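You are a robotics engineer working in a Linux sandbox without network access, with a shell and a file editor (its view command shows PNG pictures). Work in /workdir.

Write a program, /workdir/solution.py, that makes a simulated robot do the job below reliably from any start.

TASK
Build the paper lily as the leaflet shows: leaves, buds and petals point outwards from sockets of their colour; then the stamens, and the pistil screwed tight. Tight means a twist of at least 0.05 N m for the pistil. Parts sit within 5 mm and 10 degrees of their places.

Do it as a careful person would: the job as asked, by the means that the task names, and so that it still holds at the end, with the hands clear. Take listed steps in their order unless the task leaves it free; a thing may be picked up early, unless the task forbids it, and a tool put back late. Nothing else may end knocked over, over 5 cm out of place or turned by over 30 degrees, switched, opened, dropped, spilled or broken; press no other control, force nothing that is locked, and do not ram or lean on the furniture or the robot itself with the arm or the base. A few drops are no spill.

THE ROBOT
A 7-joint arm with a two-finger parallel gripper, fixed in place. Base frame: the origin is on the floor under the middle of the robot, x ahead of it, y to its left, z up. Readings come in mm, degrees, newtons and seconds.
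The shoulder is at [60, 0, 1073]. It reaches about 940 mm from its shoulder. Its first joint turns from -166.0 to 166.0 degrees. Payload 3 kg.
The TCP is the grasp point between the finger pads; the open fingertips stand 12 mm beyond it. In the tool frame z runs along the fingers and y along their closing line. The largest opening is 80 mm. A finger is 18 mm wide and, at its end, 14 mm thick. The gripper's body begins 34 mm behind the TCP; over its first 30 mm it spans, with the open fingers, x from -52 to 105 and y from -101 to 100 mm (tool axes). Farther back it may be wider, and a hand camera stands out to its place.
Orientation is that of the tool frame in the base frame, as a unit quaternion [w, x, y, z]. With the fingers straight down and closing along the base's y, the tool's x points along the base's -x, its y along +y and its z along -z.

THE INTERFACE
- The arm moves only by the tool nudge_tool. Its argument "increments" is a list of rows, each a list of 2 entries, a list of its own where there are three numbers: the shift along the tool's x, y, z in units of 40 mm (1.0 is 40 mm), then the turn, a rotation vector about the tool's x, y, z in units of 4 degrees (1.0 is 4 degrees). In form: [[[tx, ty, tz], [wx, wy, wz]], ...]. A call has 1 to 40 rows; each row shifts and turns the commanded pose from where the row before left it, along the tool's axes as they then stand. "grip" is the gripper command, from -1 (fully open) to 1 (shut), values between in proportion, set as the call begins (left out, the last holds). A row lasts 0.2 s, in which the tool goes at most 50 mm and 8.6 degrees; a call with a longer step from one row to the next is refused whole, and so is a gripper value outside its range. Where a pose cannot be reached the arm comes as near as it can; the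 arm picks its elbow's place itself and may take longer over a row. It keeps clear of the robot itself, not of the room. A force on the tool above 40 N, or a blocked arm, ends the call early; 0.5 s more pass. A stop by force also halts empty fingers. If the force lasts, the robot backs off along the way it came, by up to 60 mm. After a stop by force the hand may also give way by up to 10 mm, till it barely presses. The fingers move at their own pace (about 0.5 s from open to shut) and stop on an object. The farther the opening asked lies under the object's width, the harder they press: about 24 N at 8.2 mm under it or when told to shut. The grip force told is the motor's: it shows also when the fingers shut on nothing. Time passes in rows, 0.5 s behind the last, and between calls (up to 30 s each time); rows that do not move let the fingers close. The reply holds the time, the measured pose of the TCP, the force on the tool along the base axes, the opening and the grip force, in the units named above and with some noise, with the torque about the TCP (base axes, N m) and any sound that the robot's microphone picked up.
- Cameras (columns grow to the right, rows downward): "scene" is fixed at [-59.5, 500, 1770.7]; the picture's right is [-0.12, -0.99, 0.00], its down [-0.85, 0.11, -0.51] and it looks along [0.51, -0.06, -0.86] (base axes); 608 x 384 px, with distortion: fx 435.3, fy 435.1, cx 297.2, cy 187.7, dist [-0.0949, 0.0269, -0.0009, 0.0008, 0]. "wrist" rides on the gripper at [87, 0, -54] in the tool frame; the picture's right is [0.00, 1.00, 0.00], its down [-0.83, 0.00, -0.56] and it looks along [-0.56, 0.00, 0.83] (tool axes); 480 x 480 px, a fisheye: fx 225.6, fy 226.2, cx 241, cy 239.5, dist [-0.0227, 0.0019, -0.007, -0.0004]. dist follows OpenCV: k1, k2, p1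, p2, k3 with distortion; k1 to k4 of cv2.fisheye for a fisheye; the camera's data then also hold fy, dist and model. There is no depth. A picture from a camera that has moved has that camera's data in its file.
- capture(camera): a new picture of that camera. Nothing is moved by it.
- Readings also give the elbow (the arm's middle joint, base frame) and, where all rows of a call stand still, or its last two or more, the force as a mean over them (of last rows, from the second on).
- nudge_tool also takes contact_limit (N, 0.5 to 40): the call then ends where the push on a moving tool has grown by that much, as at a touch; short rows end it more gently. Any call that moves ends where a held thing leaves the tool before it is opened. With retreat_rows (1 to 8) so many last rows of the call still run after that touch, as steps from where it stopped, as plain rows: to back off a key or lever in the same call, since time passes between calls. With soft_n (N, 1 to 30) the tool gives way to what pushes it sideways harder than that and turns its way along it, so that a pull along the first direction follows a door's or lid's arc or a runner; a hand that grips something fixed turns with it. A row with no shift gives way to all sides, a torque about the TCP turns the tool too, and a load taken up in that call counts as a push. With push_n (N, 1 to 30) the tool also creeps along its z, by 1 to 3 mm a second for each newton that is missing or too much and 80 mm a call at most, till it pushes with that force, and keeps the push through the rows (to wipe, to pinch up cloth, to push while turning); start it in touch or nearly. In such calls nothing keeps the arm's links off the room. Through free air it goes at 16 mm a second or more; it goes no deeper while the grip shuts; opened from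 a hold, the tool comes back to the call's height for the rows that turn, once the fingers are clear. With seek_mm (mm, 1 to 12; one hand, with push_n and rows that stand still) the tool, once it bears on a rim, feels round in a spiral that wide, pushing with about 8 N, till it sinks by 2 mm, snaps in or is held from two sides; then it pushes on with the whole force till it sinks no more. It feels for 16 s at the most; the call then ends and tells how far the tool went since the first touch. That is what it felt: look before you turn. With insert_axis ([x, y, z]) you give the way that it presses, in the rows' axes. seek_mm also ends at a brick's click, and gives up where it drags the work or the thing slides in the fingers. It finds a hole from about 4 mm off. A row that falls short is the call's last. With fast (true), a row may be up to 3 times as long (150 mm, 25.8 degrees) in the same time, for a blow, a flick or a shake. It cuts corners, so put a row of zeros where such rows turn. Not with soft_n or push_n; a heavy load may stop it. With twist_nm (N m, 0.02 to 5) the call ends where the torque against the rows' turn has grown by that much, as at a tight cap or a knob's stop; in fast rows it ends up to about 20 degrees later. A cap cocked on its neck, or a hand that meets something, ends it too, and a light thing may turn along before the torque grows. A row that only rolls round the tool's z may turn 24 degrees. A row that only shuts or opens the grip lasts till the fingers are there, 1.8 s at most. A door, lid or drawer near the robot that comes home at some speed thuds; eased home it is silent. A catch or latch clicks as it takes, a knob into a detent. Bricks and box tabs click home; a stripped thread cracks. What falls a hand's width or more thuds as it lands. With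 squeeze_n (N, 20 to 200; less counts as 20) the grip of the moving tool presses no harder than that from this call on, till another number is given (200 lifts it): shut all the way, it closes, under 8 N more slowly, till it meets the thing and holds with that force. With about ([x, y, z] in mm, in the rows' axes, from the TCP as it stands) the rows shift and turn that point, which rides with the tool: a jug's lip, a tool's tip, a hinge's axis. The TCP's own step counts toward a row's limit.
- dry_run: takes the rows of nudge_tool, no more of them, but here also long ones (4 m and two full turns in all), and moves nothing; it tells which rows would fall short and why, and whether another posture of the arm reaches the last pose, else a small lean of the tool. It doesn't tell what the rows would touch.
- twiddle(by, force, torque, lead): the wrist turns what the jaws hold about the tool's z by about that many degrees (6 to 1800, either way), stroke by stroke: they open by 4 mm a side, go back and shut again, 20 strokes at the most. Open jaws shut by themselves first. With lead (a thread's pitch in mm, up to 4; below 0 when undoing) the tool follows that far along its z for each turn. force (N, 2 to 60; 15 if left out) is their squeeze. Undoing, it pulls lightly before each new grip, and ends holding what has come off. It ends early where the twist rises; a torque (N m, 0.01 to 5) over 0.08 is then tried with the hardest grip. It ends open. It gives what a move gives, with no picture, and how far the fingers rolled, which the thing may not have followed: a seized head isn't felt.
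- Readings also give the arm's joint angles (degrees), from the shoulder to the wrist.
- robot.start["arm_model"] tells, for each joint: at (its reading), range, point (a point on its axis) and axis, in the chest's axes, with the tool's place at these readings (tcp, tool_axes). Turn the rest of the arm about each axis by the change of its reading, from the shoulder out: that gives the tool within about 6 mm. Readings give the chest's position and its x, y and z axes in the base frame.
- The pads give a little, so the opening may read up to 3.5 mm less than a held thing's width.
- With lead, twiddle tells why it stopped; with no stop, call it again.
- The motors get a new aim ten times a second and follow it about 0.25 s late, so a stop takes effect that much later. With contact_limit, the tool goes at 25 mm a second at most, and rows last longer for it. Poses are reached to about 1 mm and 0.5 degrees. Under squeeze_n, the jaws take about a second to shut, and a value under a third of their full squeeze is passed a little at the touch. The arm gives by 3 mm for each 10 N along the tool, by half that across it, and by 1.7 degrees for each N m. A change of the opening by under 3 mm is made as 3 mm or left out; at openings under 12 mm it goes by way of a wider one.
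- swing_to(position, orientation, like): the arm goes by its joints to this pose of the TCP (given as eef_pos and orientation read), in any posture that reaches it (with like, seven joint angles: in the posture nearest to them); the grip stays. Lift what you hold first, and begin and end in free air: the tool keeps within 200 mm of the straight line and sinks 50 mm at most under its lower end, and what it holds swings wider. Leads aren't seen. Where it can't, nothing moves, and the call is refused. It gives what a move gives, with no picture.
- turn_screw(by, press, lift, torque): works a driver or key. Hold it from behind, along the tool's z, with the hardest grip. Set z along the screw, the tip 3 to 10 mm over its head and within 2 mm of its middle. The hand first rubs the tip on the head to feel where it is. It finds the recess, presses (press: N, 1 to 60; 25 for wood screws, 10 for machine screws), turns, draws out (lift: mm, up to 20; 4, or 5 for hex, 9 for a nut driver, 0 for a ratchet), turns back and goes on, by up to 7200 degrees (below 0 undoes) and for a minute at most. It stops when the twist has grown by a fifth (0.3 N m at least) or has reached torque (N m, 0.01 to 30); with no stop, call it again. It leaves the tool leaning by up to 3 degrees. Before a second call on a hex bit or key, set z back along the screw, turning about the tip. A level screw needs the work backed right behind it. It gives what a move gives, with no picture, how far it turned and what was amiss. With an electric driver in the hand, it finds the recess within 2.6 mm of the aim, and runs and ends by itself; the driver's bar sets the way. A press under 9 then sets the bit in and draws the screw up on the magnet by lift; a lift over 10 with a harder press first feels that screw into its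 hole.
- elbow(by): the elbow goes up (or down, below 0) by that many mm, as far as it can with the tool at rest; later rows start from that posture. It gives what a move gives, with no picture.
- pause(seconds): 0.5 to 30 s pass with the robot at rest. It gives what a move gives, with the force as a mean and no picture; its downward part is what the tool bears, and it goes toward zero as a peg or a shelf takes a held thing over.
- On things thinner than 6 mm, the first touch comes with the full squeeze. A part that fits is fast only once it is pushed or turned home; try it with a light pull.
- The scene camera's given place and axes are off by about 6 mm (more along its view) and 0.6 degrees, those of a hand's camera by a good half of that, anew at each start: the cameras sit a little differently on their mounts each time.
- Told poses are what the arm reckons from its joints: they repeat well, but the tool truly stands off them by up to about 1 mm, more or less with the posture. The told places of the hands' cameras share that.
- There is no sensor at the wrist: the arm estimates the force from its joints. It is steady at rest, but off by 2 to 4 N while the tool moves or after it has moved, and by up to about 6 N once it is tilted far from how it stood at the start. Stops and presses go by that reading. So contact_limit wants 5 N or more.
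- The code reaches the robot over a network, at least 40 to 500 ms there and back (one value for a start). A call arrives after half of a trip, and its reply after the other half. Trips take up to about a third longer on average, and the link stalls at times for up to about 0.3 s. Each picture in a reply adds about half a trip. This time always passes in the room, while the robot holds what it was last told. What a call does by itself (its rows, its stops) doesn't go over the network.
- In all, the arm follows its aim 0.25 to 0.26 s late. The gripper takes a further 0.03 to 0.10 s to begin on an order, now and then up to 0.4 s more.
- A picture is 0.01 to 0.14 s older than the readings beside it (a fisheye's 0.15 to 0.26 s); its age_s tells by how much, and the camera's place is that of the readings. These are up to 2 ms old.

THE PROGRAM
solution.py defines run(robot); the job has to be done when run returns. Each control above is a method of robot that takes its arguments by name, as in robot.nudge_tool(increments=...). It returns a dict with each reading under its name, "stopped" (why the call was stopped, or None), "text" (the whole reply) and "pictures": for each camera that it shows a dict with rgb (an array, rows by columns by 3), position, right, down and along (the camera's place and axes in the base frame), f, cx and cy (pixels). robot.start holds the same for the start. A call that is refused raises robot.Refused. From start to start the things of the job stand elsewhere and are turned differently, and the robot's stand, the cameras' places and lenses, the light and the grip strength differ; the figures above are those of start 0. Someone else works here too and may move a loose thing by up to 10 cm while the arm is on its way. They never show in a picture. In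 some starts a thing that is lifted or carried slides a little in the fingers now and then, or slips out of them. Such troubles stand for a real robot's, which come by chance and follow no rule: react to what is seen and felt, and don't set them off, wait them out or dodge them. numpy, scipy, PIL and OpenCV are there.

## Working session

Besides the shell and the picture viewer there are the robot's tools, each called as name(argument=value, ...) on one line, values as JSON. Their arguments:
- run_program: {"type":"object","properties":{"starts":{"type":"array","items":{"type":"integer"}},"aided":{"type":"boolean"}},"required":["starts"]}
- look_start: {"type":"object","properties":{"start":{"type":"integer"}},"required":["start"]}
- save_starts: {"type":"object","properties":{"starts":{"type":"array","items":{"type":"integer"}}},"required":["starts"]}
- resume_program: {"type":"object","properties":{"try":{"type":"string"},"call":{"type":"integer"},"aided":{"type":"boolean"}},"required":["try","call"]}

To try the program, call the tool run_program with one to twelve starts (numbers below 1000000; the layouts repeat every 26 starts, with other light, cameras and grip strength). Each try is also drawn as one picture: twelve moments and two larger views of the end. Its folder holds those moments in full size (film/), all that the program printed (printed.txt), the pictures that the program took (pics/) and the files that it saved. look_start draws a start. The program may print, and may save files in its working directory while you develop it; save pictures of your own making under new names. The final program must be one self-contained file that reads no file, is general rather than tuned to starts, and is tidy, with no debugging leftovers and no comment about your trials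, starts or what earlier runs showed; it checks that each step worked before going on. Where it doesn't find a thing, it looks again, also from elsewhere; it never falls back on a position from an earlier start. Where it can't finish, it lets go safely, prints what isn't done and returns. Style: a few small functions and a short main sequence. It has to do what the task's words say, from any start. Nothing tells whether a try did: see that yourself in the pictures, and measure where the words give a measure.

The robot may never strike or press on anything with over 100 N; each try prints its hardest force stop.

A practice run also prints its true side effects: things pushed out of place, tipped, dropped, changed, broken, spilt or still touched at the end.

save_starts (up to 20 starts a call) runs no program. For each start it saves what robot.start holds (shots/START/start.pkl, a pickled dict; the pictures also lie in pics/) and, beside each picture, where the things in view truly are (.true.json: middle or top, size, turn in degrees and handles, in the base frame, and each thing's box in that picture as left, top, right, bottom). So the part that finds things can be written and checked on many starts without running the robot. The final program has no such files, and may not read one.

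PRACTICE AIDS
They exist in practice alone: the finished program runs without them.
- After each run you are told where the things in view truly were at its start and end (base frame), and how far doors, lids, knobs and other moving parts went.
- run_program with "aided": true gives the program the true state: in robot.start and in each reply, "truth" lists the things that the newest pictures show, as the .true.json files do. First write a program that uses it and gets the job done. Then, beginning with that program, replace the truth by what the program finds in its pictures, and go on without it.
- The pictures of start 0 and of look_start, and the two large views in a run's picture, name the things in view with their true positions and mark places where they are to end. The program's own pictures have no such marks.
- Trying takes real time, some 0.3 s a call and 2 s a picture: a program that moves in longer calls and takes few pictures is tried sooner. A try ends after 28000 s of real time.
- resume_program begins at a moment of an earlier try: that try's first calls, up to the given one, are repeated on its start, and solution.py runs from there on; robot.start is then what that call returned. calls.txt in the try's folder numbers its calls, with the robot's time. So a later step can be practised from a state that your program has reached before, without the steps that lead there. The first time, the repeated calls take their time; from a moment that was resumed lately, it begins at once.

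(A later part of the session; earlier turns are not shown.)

```bash
cd /workdir && cat src/p0_head.py src/p1_shapes.py
```

```text
"""Builds the paper lily. Lengths are in mm, angles in degrees, poses are 4 x 4 matrices."""
from contextlib import suppress
from copy import copy
from dataclasses import dataclass, field, replace
from functools import cached_property, lru_cache
from itertools import chain, product

import cv2
import numpy as np
from scipy import ndimage
from scipy.spatial import ConvexHull, cKDTree
from scipy.spatial.transform import Rotation

TABLE = 740.0
SHOULDER = np.array([60.0, 0.0, 1073.0])
MAST = np.array([-160.0, 165.0])  # the pole on the robot's plate
X, Y, Z = np.eye(3)
CHANCE = np.random.default_rng(0)  # makes a second try differ from the first


class Trouble(Exception):
    """A step did not work out; the caller looks again and retries."""


# ---------------------------------------------------------------- poses

def unit(vector):
    return np.asarray(vector, float) / np.linalg.norm(vector)


def shift(*offset):
    pose = np.eye(4)
    pose[:3, 3] = np.hstack(offset)
    return pose


def turn(axis, angle):
    pose = np.eye(4)
    pose[:3, :3] = cv2.Rodrigues(np.radians(angle) * np.asarray(axis, float))[0]
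    return pose


def apply(pose, points):
    return np.asarray(points) @ pose[:3, :3].T + pose[:3, 3]


def inverse(pose):
    return np.linalg.inv(pose)


def placed(pose, position):
    """The orientation of a pose at another position."""
    return shift(np.asarray(position) - pose[:3, 3]) @ pose


def twisted(pose, twist):
    """A pose shifted by twist[:3] and turned about its own origin by twist[3:]."""
    return placed(turn(twist[3:], 1) @ pose, pose[:3, 3] + twist[:3])


def pivoted(pivot, axis, angle):
    """A turn about an axis through a point."""
    return shift(pivot) @ turn(axis, angle) @ shift(-pivot)


def difference(pose, other):
    """The twist that takes a pose to another."""
    rotation = Rotation.from_matrix(other[:3, :3] @ pose[:3, :3].T)
    return np.r_[other[:3, 3] - pose[:3, 3], rotation.as_rotvec(degrees=True)]


def apart(pose, other):
    """Distance and angle between two poses."""
    return np.linalg.norm(difference(pose, other).reshape(2, 3), axis=1)


def tilt(pose):
    return np.degrees(np.arccos(np.clip(pose[2, 2], -1, 1)))


def azimuth(vector):
    return np.degrees(np.arctan2(vector[1], vector[0]))


def heading(angle):
    return turn(Z, angle)[:3, 0]


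def radius(position):
    return np.linalg.norm((position - SHOULDER)[..., :2], axis=-1)


def downward(camera_side, lean=0.0):
    """A tool that points down, leaning its fingers towards the camera's side."""
    return turn(Z, camera_side) @ turn(Y, -lean) @ turn(X, 180)



# ---------------------------------------------------------------- shapes

def box(low, high):
    return np.array(list(product(*zip(low, high))), float)


def pillar(width, bottom, top):
    return box((-width / 2, -width / 2, bottom), (width / 2, width / 2, top))


def prism(outline, left, right):
    """A body with the given outline in x and z."""
    return np.array([(x, y, z) for x, z in outline for y in (left, right)], float)


def spindle(start, end, radii, stations=(0, 1), sides=12):
    """A round body with the given radii at fractions of its length."""
    along = np.subtract(end, start)
    across = unit(np.cross(along, (0.1, 1, 0.01)))
    ring = np.array([turn(unit(along), 360 * side / sides)[:3, :3] @ across for side in range(sides)])
    return np.vstack([start + station * along + size * ring for station, size in np.broadcast(stations, radii)])


def drum(size, bottom, top, sides=16):
    return spindle(bottom * Z, top * Z, size, sides=sides)


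def blade(root, length, slope, belly, widths, lifts):
    """The facets of a bent sheet that grows along x, with its rims lifted."""
    stations = [0, 6, 14, 25, 37, 50, 62, 74, 84, 93, 100]
    angles = np.radians(np.polyval(slope, (np.arange(101) + 0.5) / 100))
    ahead = np.outer(np.cos(angles), X) + np.outer(np.sin(angles), Z)
    spine = root + (np.cumsum(ahead, 0) - ahead)[stations] * length / 100
    sideways = np.outer([*widths, 0.3], Y)
    upwards = np.cross(ahead[stations], Y) * np.c_[[*lifts, 0]]
    section = ((-1, 1), (-0.5, belly), (0, 0), (0.5, belly), (1, 1))
    grid = np.stack([spine + side * sideways + lift * upwards for side, lift in section], 1)
    return [grid[i:i + 2, j:j + 2].reshape(4, 3) for i in range(10) for j in range(4)]


class Shape:
    """A thing as groups of convex pieces with their colour, listed from the bottom up."""

    def __init__(self, name, *groups, grain=1.5):
        self.name, self.layers, self.grain = name, groups, grain
        self.colours = np.array([colour for colour, pieces in groups for _ in pieces])
        self.groups = np.array([index + 1 for index, (_, pieces) in enumerate(groups) for _ in pieces])
        self.pieces = [piece for _, pieces in groups for piece in pieces]
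        self.corners = np.vstack(self.pieces)

    @cached_property
    def facets(self):
        """Triangles, their normals scaled by the area that they can show, and their colours."""
        triangles, shares, colours = [], [], []
        for piece, colour in zip(self.pieces, self.colours):
            faces = [[0, 1, 2], [1, 2, 3]] if len(piece) == 4 else ConvexHull(piece).simplices
            triangles += list(piece[faces])
            shares += [0.5 if len(piece) == 4 else 0.25] * len(faces)
            colours += [colour] * len(faces)
        a, b, c = np.swapaxes(triangles, 0, 1)
        return np.array(triangles), np.cross(b - a, c - a) * np.c_[shares], np.array(colours)

    @cached_property
    def probes(self):
        """A few points spread evenly over the surface, their normals (scaled to a total of 1) and their colours."""
        triangles, normals, colours = self.facets
        areas = np.linalg.norm(normals, axis=1)
        picks = np.searchsorted(np.cumsum(areas), np.linspace(0.002, 0.998, 200) * areas.sum())
        points = np.einsum("nk,nkd->nd", np.random.default_rng(0).dirichlet([1, 1, 1], 200), triangles[picks])
        return points, normals[picks] / areas[picks, None] / 200, colours[picks]

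    @cached_property
    def skin(self):
        """Points all over the surface, for checking clearances."""
        points = []
        for a, b, c in self.facets[0]:
            steps = int(np.linalg.norm([b - a, c - a, c - b], axis=1).max() / self.grain) + 1
            i, j = np.triu_indices(steps + 1)
            points.append(a + np.outer(i / steps, b - a) + np.outer(1 - j / steps, c - a))
        points = np.vstack(points)
        return points[np.unique(np.round(points / self.grain), axis=0, return_index=True)[1]]

    @cached_property
    def middle(self):
        return self.probes[0].mean(0)


# Parts have their origin in the collar above the peg, x towards their tip and z up along the peg.
PEG = [pillar(5.9, -13.9, -3.1), pillar(8.6, -3.1, 3.1)]
LEAF = Shape("leaf", ("green", PEG + blade(
    (4.5, 0, 0.6), 106.9, (-46.7, 26.4, 11.6), 0.4, (4.3, 7.6, 10.4, 13.3, 15.0, 15.4, 14.0, 11.3, 7.9, 3.7),
    (3.0, 4.8, 6.7, 7.3, 8.7, 9.6, 9.3, 5.8, 4.4, 2.6))))
PINK = Shape("pink petal", ("pink", PEG + blade(
    (2.3, 0, 0.7), 97.0, (-10.2, -28.6, 29.8), 0.3, (2.4, 8.3, 13.1, 17.7, 21.6, 22.9, 20.8, 17.1, 12.4, 6.5),
    (0.7, 1.5, 2.5, 3.1, 3.2, 5.2, 5.0, 3.3, 2.5, 1.3))))
RED = Shape("red petal", ("red", PEG + blade(
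    (3.0, 0, 0.8), 96.3, (-60.6, 4.0, 34.5), 0.2, (4.0, 8.9, 14.1, 19.4, 24.3, 27.1, 25.1, 20.4, 15.1, 7.7),
    (1.1, 2.2, 3.8, 5.1, 5.6, 7.5, 8.3, 5.8, 4.0, 2.3))))
BUD = Shape(
    "bud", ("lime", [spindle((0.4, 0, 2), (8.2, 0, 9.5), 2.2), spindle((8.2, 0, 9.5), (31.2, 0, 16.5), 2.2)]),
    ("yellow", PEG + [spindle((31.2, 0, 16.5), (82.8, 0, 33), (1.2, 3.5, 6.5, 7.7, 8.9, 8.5, 7.9, 5.8, 4.0, 0.8),
                              (0, 0.06, 0.15, 0.28, 0.42, 0.56, 0.7, 0.82, 0.92, 1))]))
STAMENS = Shape("stamen ring", ("lime", [drum(7, 0, 12.7)]), ("orange", [
    apply(turn(Z, angle), spindle((21, -5.9, 49.7), (21, 5.9, 49.7), 2.1, sides=6)) for angle in range(0, 360, 60)]))
PISTIL = Shape("pistil", ("lime", [
    spindle(0 * Z, 18.9 * Z, (5.1, 5.1, 3), (0, 0.73, 1)), drum(3, 18.9, 50.2),
    spindle(50.2 * Z, 68.1 * Z, (3, 7.9, 7.9, 5.5), (0, 0.28, 0.88, 1))]))

# Where the parts end, in the frame of the stand, in the leaflet's order.
SEATS = {shape: [turn(Z, angle) @ shift(offset, 0, height) for angle in angles] for shape, offset, height, angles in (
    (LEAF, 48, 36.6, (90, 210, 330)), (BUD, 48, 36.6, (30, 150)), (PINK, 21, 109.6, (90, 210, 330)),
    (RED, 18, 116.1, (30, 150, 270)), (STAMENS, 0, 113, (0,)), (PISTIL, 0, 128, (0,)))}

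# The pitch with which a part lies on the table, the right way up.
RESTING = {LEAF: 17, PINK: 20, RED: 24}
# The attitudes in which the other parts stay put.
STEADY = {BUD: [turn(X, 80), turn(X, -80), turn(Y, 27)], STAMENS: [np.eye(4)], PISTIL: [np.eye(4)]}
# How far above its seat a part meets the stud; pegs meet their socket's rim 11 mm above it.
LEADS = {STAMENS: 25, PISTIL: 10}


def sockets(shape, depth):
    return [apply(seat, pillar(11.3, -3.1 - depth, -3.1)) for seat in SEATS[shape]]


def holes(*shapes):
    return [apply(seat, pillar(6.8, -3.2, -3.1)) for shape in shapes for seat in SEATS[shape]]


STAND = Shape(
    "stand", ("stone", [drum(68, 0, 22, 48)]), ("green", sockets(LEAF, 11.5)), ("yellow", sockets(BUD, 11.5)),
    ("dark", holes(LEAF, BUD)), ("green", [drum(5.6, 22, 88), drum(28, 88, 94, 32), drum(7.5, 94, 113)]),
    ("pink", sockets(PINK, 12.5)), ("dark", holes(PINK)), ("crimson", sockets(RED, 19)), ("dark", holes(RED)),
    ("stone", [drum(2.7, 113, 138)]))
BOARD = Shape("board", ("wood", [box((-115, -105, 9.9), (115, 105, 10))]))  # its sides are too dark to fit
BOARD.skin = np.mgrid[-115.5:115.5:59j, -105.5:105.5:54j, 10:11].reshape(3, -1).T
HOLDER = Shape("holder", ("wood", [pillar(11.3, -14.1, -3.1)]), ("dark", [pillar(6.8, -3.2, -3.1)]))
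LEAFLET = Shape("leaflet", ("stone", [prism([(-96, 0), (96, 0), (0, 268)], -210, 210)]))
EASEL = Shape("easel", ("stone", [LEAFLET.corners * (1.08, 1.04, 1.02)]), grain=7)  # the room kept round the leaflet


# How far a pose may be off, in mm and degrees, for a part that lies about and for one that was put into a socket.
LYING, SOCKETED = (3, 8), (0.8, 0.8, 0.3, 2, 2, 2)
FLAT = (4, 4, 0.1, 0.01, 0.01, 2)  # and for a thing that stands flat


@dataclass(eq=False)
class Thing:
    shape: Shape
    pose: np.ndarray
    doubt: tuple = LYING
    barred: list = field(default_factory=list)  # the grips that have failed on it

    @property
    def middle(self):
        return apply(self.pose, self.shape.middle)

    @property
    def skin(self):
        return apply(self.pose, self.shape.skin)

    @property
    def plugged(self):
        """Whether it stands with its peg in a socket."""
        return self.shape not in LEADS and tilt(self.pose) < 10

    @property
    def grips(self):
        return [grip for grip in grips(self.shape) if grip not in self.barred]


def both_fingers(opening, *pieces):
    return [(piece + opening / 2 * Y) * (1, side, 1) for piece in pieces for side in (1, -1)]


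PAD = np.array([(-9.3, -5.2), (9.3, -5.2), (9.3, 8.26), (5.4, 12.16), (-5.4, 12.16), (-9.3, 8.26)])


def pads(opening):
    """The black pads as the camera sees them, in the tool frame."""
    pad = np.vstack([prism(PAD, 0.84, 9), prism(PAD * 0.946 + (0, 0.19), 0, 0)])
    return Shape("pads", ("dark", both_fingers(opening, pad)))


def knuckles(opening):
    links = [((8, -5.2), (14.5, -5.2), (14, -18), (26, -18)), ((14, -18), (27, -18), (11, -24), (11, -35), (27, -35))]
    return both_fingers(opening, *(np.array([(x, y, z) for x in (-10, 10) for y, z in link]) for link in links))


def screen(opening):
    """The parts of the hand that block the camera's view."""
    body = [prism([(21, -35.7), (28, -100)], y, y + 20) for y in range(-100, 100, 20)]
    return both_fingers(opening, prism(PAD, 0, 14)) + knuckles(opening) + body


def fingers(opening):
    return both_fingers(opening, box((-9, 0, -6), (9, 14, 12.2))) + knuckles(opening)


FINGERTIPS = Shape("fingertips", ("dark", fingers(0)[:2]))
LENS = (87, 0, -54)
# The rest of the hand: body, connector, camera, the camera's bracket, the flange's plug and buttons, and wrist.
PALM = [np.vstack([box((-x, -y, z), (x, y, -60)) for x, y, z in (
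            (21, 60, -34.7), (13, 92, -34.7), (15, 98, -39.5), (20, 102, -48), (28, 102, -100))]),
        box((-52, -17, -82), (-25, 17, -45)), prism([(100, -53), (116, -72), (93, -87), (77, -68)], -15, 15),
        prism([(25, -92), (80, -67), (88, -82), (25, -110)], -6, 6),
        box((-32, -103, -148), (32, 103, -100)), drum(52, -270, -100, 8)]
```

```bash
cd /workdir && cat src/p4_plan.py
```

```text
# ---------------------------------------------------------------- grips

@dataclass(eq=False)
class Grip:
    """The tool's pose in a part's frame, the width between the pads, and how poor a choice it is."""
    tool: np.ndarray
    width: float
    cost: float
    room: float = 13  # how much wider the fingers open to get round the part

    @property
    def opening(self):
        return self.width + self.room


def collar_grips(shape):
    """Pinches of the collar with a corner of the pads, which leave the blade untouched.

    The shallow ones stay above the rim of a socket; the rolled ones are for a part that lies on its side.
    """
    sheet = shape.skin[(shape.skin[:, 0] > 2) & (abs(shape.skin[:, :2]).max(1) > 4.4)]
    rolled = [(26, 9.2, 8), (30, 9.4, 6), (35, 9.8, 6), (40, 10.2, 6),
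              (60, 6.3, 10), (75, 9.2, 10), (90, 9.2, 10), (110, 9.2, 10)]
    kinds = [(0, None, 13), (0, 9.2, 13)] + [(side * roll, *rest) for side in (1, -1) for roll, *rest in rolled]
    for (roll, depth, room), lean, side in product(kinds, range(-48, 49, 6), (0, 180)):
        depth = depth or 10.3 + max(lean / 20, -lean / 10)
        axes = turn(X, roll) @ turn(Y, lean) @ turn(Z, side) @ turn(X, 180)
        pinched = np.vstack(PEG if abs(roll) > 50 else PEG[1:]) @ axes[:3, :3]
        middle, width = (pinched.max(0) + pinched.min(0)) / 2, np.ptp(pinched[:, 1])
        outward = 1 if side == 0 else -1
        x, y, z = (sheet @ axes[:3, :3] - middle * Y).T
        blade = np.min(outward * x[(abs(y) > width / 2 - 0.5) & (z + depth < 13.4)], initial=99)
        offset = max(np.clip(lean / 3, 0, 6), 10.4 - blade)
        tool = axes @ shift(-outward * offset, middle[1], -depth)
        blinding = max(0, 25 - np.linalg.norm(shape.skin - apply(tool, LENS), axis=1).min())
        if offset < 8.6 and depth < 12.3 and blinding < 10:
            cost = (min(abs(roll) / 5, 3 + abs(roll) / 10) + 2 * max(0, depth - 9.2) + max(0, offset - 7)
                    + abs(lean) / 40 + blinding / 4)
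            yield Grip(tool, width, cost, room)


def peg_grips():
    """Pinches of the peg alone, for a part that lies upside down."""
    for lean, side in product(range(-60, 61, 10), (0, 180)):
        axes = turn(Y, lean) @ turn(Z, side)
        depth = 13 - (PEG[1] @ axes[:3, 2]).min()
        yield Grip(axes @ shift((-9 * Z @ axes[:3, 0]), 0, -depth), 5.9, 12 + abs(lean) / 20)


def round_grips(shape):
    """Pinches across the anthers or the pistil's head; with a corner of the pads for a part that lies on its side."""
    height, depth, width = (49.7, 8, 46) if shape is STAMENS else (60.6, 6, 15.8)
    kinds = [(30, 0, depth, 0)] + ([(0, 0, depth, 4)] if shape is STAMENS else [(30, side, 8.5, 3) for side in (5, -5)])
    for (first, offset, depth, cost), yaw, lean in product(kinds, range(0, 360, 60), range(-90, 91, 10)):
        axes = turn(Z, first + yaw) @ turn(Y, lean) @ turn(X, 180)
        yield Grip(shift(0, 0, height) @ axes @ shift(offset, 0, -depth), width, cost + abs(lean) / 10)


def foot_grips(width):
    """Pinches across the foot of the stamen ring or the pistil, for one that has fallen where its top is hemmed in."""
    for yaw, lean, side in product(range(0, 360, 20), range(80, 181, 20), (0, 180)):
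        axes = turn(Z, yaw) @ turn(Y, lean) @ turn(Z, side) @ turn(X, 180)
        yield Grip(shift(0, 0, 3.5) @ axes @ shift(0, 0, -8), width, 20, 8)


@lru_cache
def grips(shape):
    down = turn(X, 180)
    if shape is BUD:
        head = shift(52.5, 0, 23.3) @ turn(Y, -17.7)
        found = [Grip(head @ turn(X, spin) @ turn(Y, lean) @ turn(Z, side) @ down @ shift(0, 0, -7 - abs(lean) / 12),
                      17, 3 + abs(lean) / 15 + 3 * (side == 0) + 10 * np.cos(np.radians(spin)) ** 2, 7)
                 for spin, lean, side in product(range(0, 360, 10), range(-45, 46, 15), (0, 180))]
        found += [replace(grip, cost=grip.cost + 3 * (grip.tool[0, 0] > 0))  # the head would be too near the lens
                  for grip in collar_grips(shape) if abs(grip.tool[1, 1]) > 0.99]
    elif shape in (STAMENS, PISTIL):
        found = [*round_grips(shape), *foot_grips(14 if shape is STAMENS else 10.2)]
    else:
        found = [*collar_grips(shape), *peg_grips()]
    return sorted(found, key=lambda grip: grip.cost)


# ---------------------------------------------------------------- room for the hand

RELEASE = 5  # how much wider than a part the fingers open to let it go
HOVER = 30  # how far back along the fingers the hand pauses before a grip and after it
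REGRIP = 4  # the cost of putting a part down on the way


@lru_cache
def hand(opening):
    """The hand's blocks as (corners, bounding planes, distance to keep)."""
    blocks = [(corners, 1.0) for corners in fingers(opening)] + [(corners, 2.5) for corners in PALM]
    return [(corners, np.unique(ConvexHull(corners).equations.round(5), axis=0), keep) for corners, keep in blocks]


def slack(tool, opening, cloud, enough=15.0):
    """How much more room than it needs the hand has to the table and to a cloud of points."""
    blocks = hand(round(opening, 1))
    least = min([enough] + [(corners @ tool[2, :3]).min() + tool[2, 3] - TABLE - keep for corners, _, keep in blocks])
    if least < -1.5:
        return least
    x, y, z = local = tool[:3, :3].T @ (cloud - tool[:3, 3]).T
    for corners, planes, keep in blocks:
        low, high = corners.min(0) - least - keep, corners.max(0) + least + keep
        near = local[:, (z > low[2]) & (z < high[2]) & (x > low[0]) & (x < high[0]) & (y > low[1]) & (y < high[1])]
        if near.size:
            least = min(least, (planes[:, :3] @ near + planes[:, 3:]).max(0).min() - keep)
    return least


def grounded(shape, pose):
    """A pose raised or lowered till the shape rests on the table."""
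    return shift(0, 0, TABLE - apply(pose, shape.corners)[:, 2].min()) @ pose


def thinned(cloud, grain):
    return cloud[np.unique(np.floor(cloud / grain) @ (1, 1e3, 1e6), return_index=True)[1]]


def gap_in_plan(points, cloud):
    return cKDTree(cloud[:, :2]).query(points[:, :2])[0].min(initial=np.inf)


def lies_over(upper, lower):
    """Whether some points meet others in plan, and are the higher ones where they do."""
    gaps, below = cKDTree(lower[:, :2]).query(upper[:, :2])
    return (upper - lower[below])[gaps < 2, 2].sum() > 0


def depth_in(shape, points):
    """How deep some points reach into a convex shape."""
    planes = ConvexHull(shape.corners).equations
    return max(0, -(points @ planes[:, :3].T + planes[:, 3]).max(1).min())


def forearm_clear(joints, angles, cloud, mast=160):
    """Whether the forearm, and its plate that stands out beside the wrist, keep off the table and a cloud of points."""
    _, (points,), (axes,) = joints.forward(angles[None])
    spine = np.linspace(points[3], [points[5], points[5] + 85 * axes[5]], 8).reshape(-1, 3)
    high = cloud[cloud[:, 2] > spine[:, 2].min() - 75]
    return (spine[:, 2].min() > TABLE + 80 and np.linalg.norm(spine[:, :2] - MAST, axis=1).min() > mast
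            and np.linalg.norm(high[:, None] - spine, axis=2).min(initial=99) > 75)


def remembered(method):
    """Makes a site work out each answer for a grip only once."""
    def ask(site, grip):
        if (method, grip) not in site.answers:
            site.answers[method, grip] = method(site, grip)
        return site.answers[method, grip]
    return ask


class Site:
    """A pose of a part, and what it costs to take it from there or to put it there with each grip."""

    def __init__(self, shape, pose, cloud, joints, socket=None, cost=0, fall=None):
        self.shape, self.pose, self.joints, self.cost = shape, pose, joints, cost
        self.socket = socket  # the stand or the holder that takes the part here, if any
        self.seat = socket and inverse(socket.pose) @ pose
        self.fall = fall  # the site to which a part falls that is let go here, if any
        distance = np.linalg.norm(cloud - apply(pose, grips(shape)[0].tool[:3, 3]), axis=1)
        self.far = thinned(cloud[distance < 500], 12)
        self.others = np.vstack([cloud[distance < 50], thinned(cloud[(distance >= 50) & (distance < 300)], 4)])
        self.skin = apply(pose, shape.skin)
        self.all = np.vstack([self.others, self.skin])
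        self.answers = {}

    @cached_property
    def covered(self):
        """Whether the part lies on the table under something that it would brush on its way up."""
        low, high = np.percentile(self.skin[:, 2], (0, 100))
        return low < TABLE + 15 and gap_in_plan(self.others[self.others[:, 2] > max(high, TABLE + 24)], self.skin) < 2

    def strain(self, grip):
        return max(0, abs(stretch(self.pose @ grip.tool) - 495) - 195) / 10

    @remembered
    def effort(self, grip):
        """How awkward it is for the arm to come from above and hold the hand there."""
        tool = self.pose @ grip.tool
        if any(slack(shift(0, 0, height) @ tool @ shift(0, 0, -back), grip.width, self.others, 0) < -1
               for height, back in product(range(25, 200, 25), (0, HOVER))):
            return np.inf
        angles = self.joints.solve(tool, margin=8)
        if angles is None or abs(angles[2]) > 50 or not forearm_clear(self.joints, angles, self.far):
            return np.inf
        leeway = np.minimum(angles - self.joints.low, self.joints.high - angles)[4:].min()
        return abs(angles[2]) / 25 + max(0, 25 - leeway) / 15 + max(0, abs(angles[4]) - 60) / 60

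    @remembered
    def take(self, grip):
        tool = self.pose @ grip.tool
        if tool[2, 2] > -0.5 or self.strain(grip) > 2.5 or self.covered:
            return np.inf
        room = slack(tool, grip.opening, self.all, 3)
        if room < -0.7 or slack(tool, grip.width, self.others, 0) < -0.7 or any(
                slack(tool @ shift(0, 0, -back), grip.opening, self.all, 0) < 0 for back in (12, HOVER)):
            return np.inf
        return (3 - room) / 2 + self.strain(grip) + 2 * (1 + tool[2, 2])

    @remembered
    def gap(self, grip):
        """How far above its place the part has to be let go, for the hand to fit."""
        most = 1.5 if self.shape in (STAMENS, PISTIL) else 7 if self.socket else 20
        lowest = -0.8 if self.socket else 0

        def fits(height, back=0):
            tool = shift(0, 0, height) @ self.pose @ grip.tool @ shift(0, 0, -back)
            return slack(tool, grip.width + RELEASE, self.others, lowest) >= lowest
        if not (fits(most) and fits(most, 15) and fits(most, HOVER) and fits(most + 12) and fits(most + 35)):
            return np.inf
        low, high = -0.5, most
        while high - low > 0.3:
            low, high = (low, (low + high) / 2) if fits((low + high) / 2) else ((low + high) / 2, high)
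        return max(high, 0)

    def put(self, grip):
        tool, squareness = self.pose @ grip.tool, abs(grip.tool[1, 1])
        if tool[2, 2] > 0.35 or self.strain(grip) > 2:
            return np.inf
        if self.socket and (grip.tool[2, 2] > 0.35 or self.shape in RESTING and squareness < 0.7):  # the peg is covered
            return np.inf
        gap = self.gap(grip)
        if self.socket:
            return self.cost + gap / 4 + 1.5 * max(0, gap - 5) + self.strain(grip)
        topples = self.shape in RESTING and squareness < 0.98 and tilt(self.pose) < 25
        return self.cost + gap / 4 + 6 * topples + self.strain(grip)


@dataclass
class Move:
    cost: float = np.inf
    grip: Grip = None
    target: Site = None


def best_move(source, targets, choice, limit=np.inf):
    """The best way to bring a part from one site to any of some others, with a choice of grips."""
    best = Move(limit)
    for grip in choice:
        if grip.cost < best.cost and grip.cost + source.take(grip) < best.cost:
            for target in targets:
                cost = grip.cost + source.take(grip)
                cost += target.put(grip) if cost + target.cost < best.cost else np.inf
                cost += source.effort(grip) if cost < best.cost else np.inf
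                cost += target.effort(grip) if cost < best.cost else np.inf
                if cost < best.cost:
                    best = Move(cost, grip, target)
    return best


def first_move(source, seats, stops, choice):
    """The first move of the best way to a seat: straight there, or by a stop where the grip is changed."""
    best, every = best_move(source, seats, choice), grips(source.shape)
    least = min([20] + [grip.cost + seat.put(grip) for grip in every if grip.cost < 6 for seat in seats])
    for stop in stops if best.cost > REGRIP + least + 2 else ():
        first = best_move(source, [stop], choice, best.cost - REGRIP - least - 2)
        if first.grip:
            first.cost += REGRIP + best_move(stop.fall or stop, seats, every, 30).cost
            best = min(best, first, key=lambda move: move.cost)
    return best
```

```bash
cd /workdir && cat src/p5_scene.py src/p7_job.py
```

```text
# ---------------------------------------------------------------- what is known of the table

class Scene:
    def __init__(self, joints):
        self.joints, self.top, self.stand = joints, None, None
        self.furniture, self.loose, self.mounted = [], [], []

    @property
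    def boards(self):
        return [thing for thing in self.furniture if thing.shape is BOARD]

    @property
    def bare(self):
        """The table as a map, with what may jut out over its edge and without the leaflet."""
        return footprint(FLOOR_PLAN[self.top], 30) & ~footprint(self.furniture[0].skin, 5)

    def inland(self, points):
        """How far some points are within the table's edge, at the least."""
        within, beyond = map(ndimage.distance_transform_edt, (self.top, ~self.top))
        return (within - beyond)[cell_of(points)].min() * CELL

    def things(self, *without):
        every = [self.stand, *self.furniture, *self.loose, *self.mounted]
        return [thing for thing in every if thing and thing not in without]

    def cloud(self, *without):
        return np.vstack([np.zeros(3)] + [thing.skin for thing in self.things(*without)])

    def missing(self, shape):
        return len(SEATS[shape]) - sum(part.shape is shape for part in self.mounted)

    def spare(self, shape):
        return [part for part in self.loose if part.shape is shape]

    def flower(self):
        """The stand and what is mounted on it, as one shape."""
        groups = [(colour, [apply(inverse(self.stand.pose) @ thing.pose, piece) for piece in pieces])
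                  for thing in (self.stand, *self.mounted) for colour, pieces in thing.shape.layers]
        return Shape("flower", *sorted(groups, key=lambda group: np.vstack(group[1])[:, 2].mean()))

    def move_stand(self, pose):
        change = pose @ inverse(self.stand.pose)
        for thing in (self.stand, *self.mounted):
            thing.pose = change @ thing.pose

    def move_board(self, board, pose):
        back = inverse(board.pose)
        for thing in self.furniture:
            if (abs(apply(back, thing.middle)) < 110).all():
                thing.pose = pose @ back @ thing.pose

    def follow(self, views, spot):
        """Measures the stand and the boards anew if they are next to a spot; what is on them goes along."""
        if np.linalg.norm((spot - self.stand.middle)[:2]) < 130:
            pose, quality = track(self.flower(), self.stand.pose, views, (2, 2, 0.1, 0.02, 0.02, 2))
            if quality > 0.45:
                self.move_stand(pose)
                self.review(views)
        for board in self.boards:
            if gap_in_plan(spot[None], board.skin) < 90:
                pose, quality = track(BOARD, board.pose, views, FLAT)
                if quality < 0.15:
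                    self.furniture.remove(board)
                elif quality > 0.4:
                    self.move_board(board, pose)

    def review(self, views):
        """Counts mounted parts as loose again whose colour is missing where they should show."""
        for part in list(self.mounted):
            cover = self.things(part, *self.furniture)
            if agreement(part.shape, part.pose[None], [view.behind(*cover) for view in views])[0] < -0.12:
                self.mounted.remove(part)
                self.loose.append(part)

    def places(self, shape):
        """The free poses on the stand that are meant for a shape."""
        yaws = range(0, 360, 60) if shape in (STAMENS, PISTIL) else [0]
        poses = [self.stand.pose @ seat @ turn(Z, yaw) for seat in SEATS[shape] for yaw in yaws]
        return [pose for pose in poses if all(apart(pose, part.pose)[0] > 7 for part in self.mounted)]

    def finished(self, shapes):
        """The surface of the parts of some shapes, as they will sit on the stand."""
        return np.vstack([np.zeros(3)] + [apply(self.stand.pose @ seat, shape.skin)
                                          for shape in shapes for seat in SEATS[shape]])

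    def sits(self, part):
        """Whether a part is in one of its places."""
        if part.shape in (STAMENS, PISTIL):
            return tilt(part.pose) < 8 and apart(part.pose, self.places(part.shape)[0])[0] < 4.5
        return any((apart(part.pose, pose) < (3.5, 8.5)).all() for pose in self.places(part.shape))

    def mount(self, part):
        place = min(self.places(part.shape), key=lambda pose: apart(part.pose, pose)[0])
        part.pose = placed(part.pose, place[:3, 3])
        self.loose.remove(part)
        self.mounted.append(part)

    def source(self, part):
        site = Site(part.shape, part.pose, self.cloud(part), self.joints)
        site.covered |= any(lies_over(other.skin, site.skin) for other in self.loose if other is not part)
        return site

    def seats(self, part, shape=None):
        """The sites on the stand that are meant for a part, or for parts of another shape."""
        cloud = self.cloud(part)
        return [Site(part.shape, pose, cloud, self.joints, self.stand) for pose in self.places(shape or part.shape)]

    def holders(self, part):
        """The sites in the empty holders on the boards."""
        cloud = self.cloud(part)
        others = cKDTree(self.cloud(part, *self.furniture[1:]))
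        for holder, yaw in product(self.furniture, range(0, 360, 90)):
            pose = holder.pose @ turn(Z, yaw)
            if holder.shape is HOLDER and others.query(apply(pose, part.shape.corners))[0].min() > 12:
                yield Site(part.shape, pose, cloud, self.joints, holder, 0.5 + apart(pose, part.pose)[0] / 500)

    def spots(self, cloud):
        """A few roomy places on the table, within easy reach and away from the flower."""
        free = self.top & (np.linalg.norm((FLOOR_PLAN - self.stand.pose[:3, 3])[..., :2], axis=-1) > 190)
        free[cell_of(cloud)] = False
        merit = np.minimum(ndimage.distance_transform_edt(free) * CELL, 90) - 0.3 * np.maximum(
            abs(radius(FLOOR_PLAN) - 560) - 90, 0) - 200 * ~footprint(FLOOR_PLAN[self.top], -90)
        for _ in range(3):
            spot = FLOOR_PLAN[peak(merit)]
            merit[footprint(spot[None], 80)] = -np.inf
            yield spot

    def rests(self, part):
        """Sites on the table for a part: as it lies best, just as it is, or so that it topples and then lies well."""
        shape, cloud = part.shape, self.cloud(part)
        plan, places = cKDTree(cloud[:, :2]), list(product(self.spots(cloud), CHANCE.uniform(0, 60) + np.r_[:360:60]))

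        def sites(attitude, cost):
            poses = (grounded(shape, shift(spot) @ turn(Z, yaw) @ attitude @ shift(-shape.middle))
                     for spot, yaw in places)
            return [Site(shape, pose, cloud, self.joints, cost=cost + apart(pose, part.pose)[0] / 1000)
                    for pose in poses if plan.query(apply(pose, shape.corners)[:, :2])[0].min() > 12]

        def toppling(ends, axis):
            tip = shape.corners[shape.corners[:, 0].argmax()]
            return [Site(shape, grounded(shape, end.pose @ pivoted(tip, axis, angle)), cloud, self.joints,
                         cost=end.cost + 4 + angle / 20, fall=end) for angle, end in product((40, 62), ends)]
        yield from (upright := sites(turn(Y, RESTING[shape]), 1) if shape in RESTING else [])
        yield from (site for attitude in STEADY.get(shape, ()) for site in sites(attitude, 2))
        yield from sites(turn(Z, -azimuth(part.pose[:3, 0])) @ placed(part.pose, 0 * Z), 4 if shape in RESTING else 15)
        yield from toppling(upright, Y)
        for side in (1, -1) if shape is BUD and tilt(part.pose) > 110 else ():  # from its back it has to roll
            yield from toppling(sites(turn(X, 80 * side), 2), side * unit(shape.middle))

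    def stops(self, part):
        """Sites where a part can be put down for a new grip. A bud stands up only in the socket of a petal."""
        if part.shape is BUD:
            yield from self.seats(part, RED) + self.seats(part, PINK)
        if part.shape in RESTING:
            yield from self.holders(part)
            upright = turn(Z, azimuth(part.pose[:3, 0])) @ turn(Y, RESTING[part.shape])
            pose, cloud = grounded(part.shape, placed(upright, part.pose[:3, 3])), self.cloud(part)
            corners = apply(pose, part.shape.corners)
            if gap_in_plan(corners, cloud) > 8 and footprint(FLOOR_PLAN[self.top], -25)[cell_of(corners)].all():
                yield Site(part.shape, pose, cloud, self.joints, cost=0.5)
        yield from self.rests(part)


# ---------------------------------------------------------------- making room

def clear(arm, scene, taken_up):
    """Sets aside the loose parts that would lie under or close beside what taken_up(shape) stands for."""
    def in_the_way(part):
        if np.linalg.norm(part.middle - scene.stand.pose[:3, 3]) > 280:
            return False
        ghost = thinned(np.vstack([taken_up(part.shape) + 6 * way for way in (X, -X, Y, -Y, -Z)]), 3)
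        source = Site(part.shape, part.pose, np.vstack([scene.cloud(part), ghost]), arm.joints)
        return (cKDTree(ghost).query(part.skin)[0].min() < 6
                or not best_move(source, list(scene.rests(part)), grips(part.shape)).grip)
    for _ in range(10):
        part = next(filter(in_the_way, scene.loose), None)
        if part:
            views = inspect(arm, scene, part)
            if in_the_way(part):
                carry(arm, scene, part, views, way_aside(scene, part))


def clear_flower(arm, scene):
    """Makes room for the flower: each part has to be free once those that go on before it are mounted."""
    order = list(SEATS)
    clear(arm, scene, lambda shape: scene.finished(order[:order.index(shape)]))


def handicap(scene, pose):
    """How awkward the leaves' seats are with the stand in a pose: hard to reach, or too near the leaflet."""
    furniture = np.vstack([thing.skin for thing in scene.furniture])
    if gap_in_plan(apply(pose, STAND.corners), furniture) < 5:
        return np.inf
    cloud, total = np.vstack([furniture, apply(pose, STAND.skin)]), 0
    for seat in SEATS[LEAF]:
        site = Site(LEAF, pose @ seat, cloud, scene.joints, scene.stand)
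        flat = (grip for grip in grips(LEAF) if grip.cost < 1.5 and site.put(grip) < np.inf and site.effort(grip) < 9)
        total += min((site.strain(grip) for grip in flat), default=10)
        total += depth_in(LEAFLET, apply(inverse(scene.furniture[0].pose), site.skin))
    return total


def handier(scene, home):
    """The best pose for the stand within a small shift and turn from where it stood."""
    inward = -heading(azimuth(home[:3, 3] - SHOULDER))
    return min((shift(turn(Z, side)[:3, :3] @ inward * distance) @ home @ turn(Z, angle)
                for distance, side, angle in product((20, 42), (0, 40, -40), (0, 13, -13, 26, -26))),
               key=lambda pose: handicap(scene, pose) + apart(home, pose).sum() / 100)


def shift_stand(arm, scene, home):
    """Sets the stand a little nearer and turns it a little, if not all leaves would go on well otherwise."""
    if handicap(scene, scene.stand.pose) < 1:
        return
    goal = handier(scene, home)
    clear(arm, scene, lambda shape: apply(goal, STAND.skin))
    cloud = thinned(scene.cloud(scene.stand), 6)
    holds = [turn(Z, yaw) @ shift(0, 1.5, 108.5) @ downward(side) for yaw in (0, 120, 240) for side in (0, 180)]
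    hold = next((hold for hold in holds if all(
        slack(pose @ hold, 62, cloud) > 5 and within_reach(arm, pose @ hold, cloud)
        for pose in (scene.stand.pose, goal))), None)
    if hold is None:
        return
    arm.open(62)
    travel(arm, scene, shift(0, 0, 50) @ scene.stand.pose @ hold)
    quality = refine(STAND, scene.stand.pose, [arm.look()], (1.5, 1))[1]
    if quality < 0.3 or arm.glide(scene.stand.pose @ hold, step=4, contact_limit=8):
        raise Trouble("the stand is not under the fingers")
    arm.shut(40)
    arm.glide(shift(0, 0, 4) @ arm.aim, shift(0, 0, 4) @ goal @ hold, goal @ hold, step=2, rest=2)
    scene.move_stand(arm.pose @ inverse(hold))
    arm.open(62)
    arm.go(shift(0, 0, 50) @ arm.aim, step=10)
    locate_stand(arm, scene)


# ---------------------------------------------------------------- the job

def advance(arm, scene, shape):
    """Looks at the handiest part of a shape, and makes the next move with it unless it is in its seat."""
    if len(scene.spare(shape)) < scene.missing(shape) or len(scene.boards) < 2:
        survey(arm, scene)
    if not scene.spare(shape):
        raise Trouble(f"no {shape.name} is to be seen")
    part = min(scene.spare(shape), key=lambda part: (
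        part.doubt != SOCKETED, len(part.barred) // 3, np.linalg.norm(part.middle - arm.pose[:3, 3])))
    views = inspect(arm, scene, part)
    if scene.sits(part):
        if shape is PISTIL:
            tighten(arm, scene, part)
        return scene.mount(part)
    seats = scene.seats(part)
    carry(arm, scene, part, views, first_move(scene.source(part), seats, scene.stops(part), part.grips), seats)


def build(arm, scene):
    """Mounts the parts in the leaflet's order, and looks the flower over at the end."""
    for _ in range(120):
        if not any(map(scene.missing, SEATS)):
            scene.review(persist(locate_stand, arm, scene))
        shape = next(filter(scene.missing, SEATS), None)
        if shape is None:
            return
        persist(advance, arm, scene, shape)
    raise Trouble(f"the {shape.name} does not get to its seat")


def tighten(arm, scene, pistil):
    """Screws the pistil down till the twist rises, and once more to be sure of it."""
    cloud = thinned(scene.cloud(), 6)
    tools = (placed(downward(azimuth(pistil.middle - SHOULDER) + swivel), apply(pistil.pose, 67 * Z))
             for swivel in (0, 45, -45, 90, -90, 180))
    tool = next((tool for tool in tools if within_reach(arm, tool, cloud)), None)
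    if tool is None:
        raise Trouble("the pistil is out of reach")
    arm.open(30)
    travel(arm, scene, shift(0, 0, HOVER) @ tool)
    arm.settle(tool, contact_limit=8)
    stops = 0
    for _ in range(6):
        stops = stops + 1 if "torque" in (arm.call("twiddle", by=720, force=15, torque=0.08, lead=1) or "") else 0
        if stops == 2:
            break
    arm.aim = arm.pose
    arm.open(30)
    arm.go(shift(0, 0, HOVER) @ arm.aim, step=10)
    if stops < 2:
        raise Trouble("the pistil does not get tight")


def free_hand(arm, scene):
    """Gets the hand empty and clear after a step went wrong."""
    if arm.held and arm.opening < 3:
        give_up(arm, scene, grounded(arm.held.shape, arm.pose @ arm.held.pose))
    arm.glide(shift(0, 0, 30) @ arm.aim, step=10)
    if arm.held:
        put(arm, scene, [])


def persist(step, arm, scene, *arguments):
    """Does a step, and starts it anew whenever it goes wrong."""
    for attempt in range(10):
        try:
            if attempt:
                free_hand(arm, scene)
            if attempt and scene.stand:
                locate_stand(arm, scene)
            return step(arm, scene, *arguments)
        except Trouble as trouble:
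            reason = trouble
    raise reason


def run(robot):
    arm = Arm(robot)
    scene = Scene(arm.joints)
    try:
        persist(survey, arm, scene)
        calibrate(arm.camera, persist(locate_stand, arm, scene), scene.stand)
        with suppress(Trouble):
            persist(shift_stand, arm, scene, scene.stand.pose)
            persist(clear_flower, arm, scene)
        build(arm, scene)
    except Trouble as trouble:
        left = [f"{scene.missing(shape)} x {shape.name}" for shape in SEATS if scene.missing(shape)]
        print(f"Stopped: {trouble}. Not done: {', '.join(left) or 'the last look'}.")
    with suppress(Trouble):
        free_hand(arm, scene)
```

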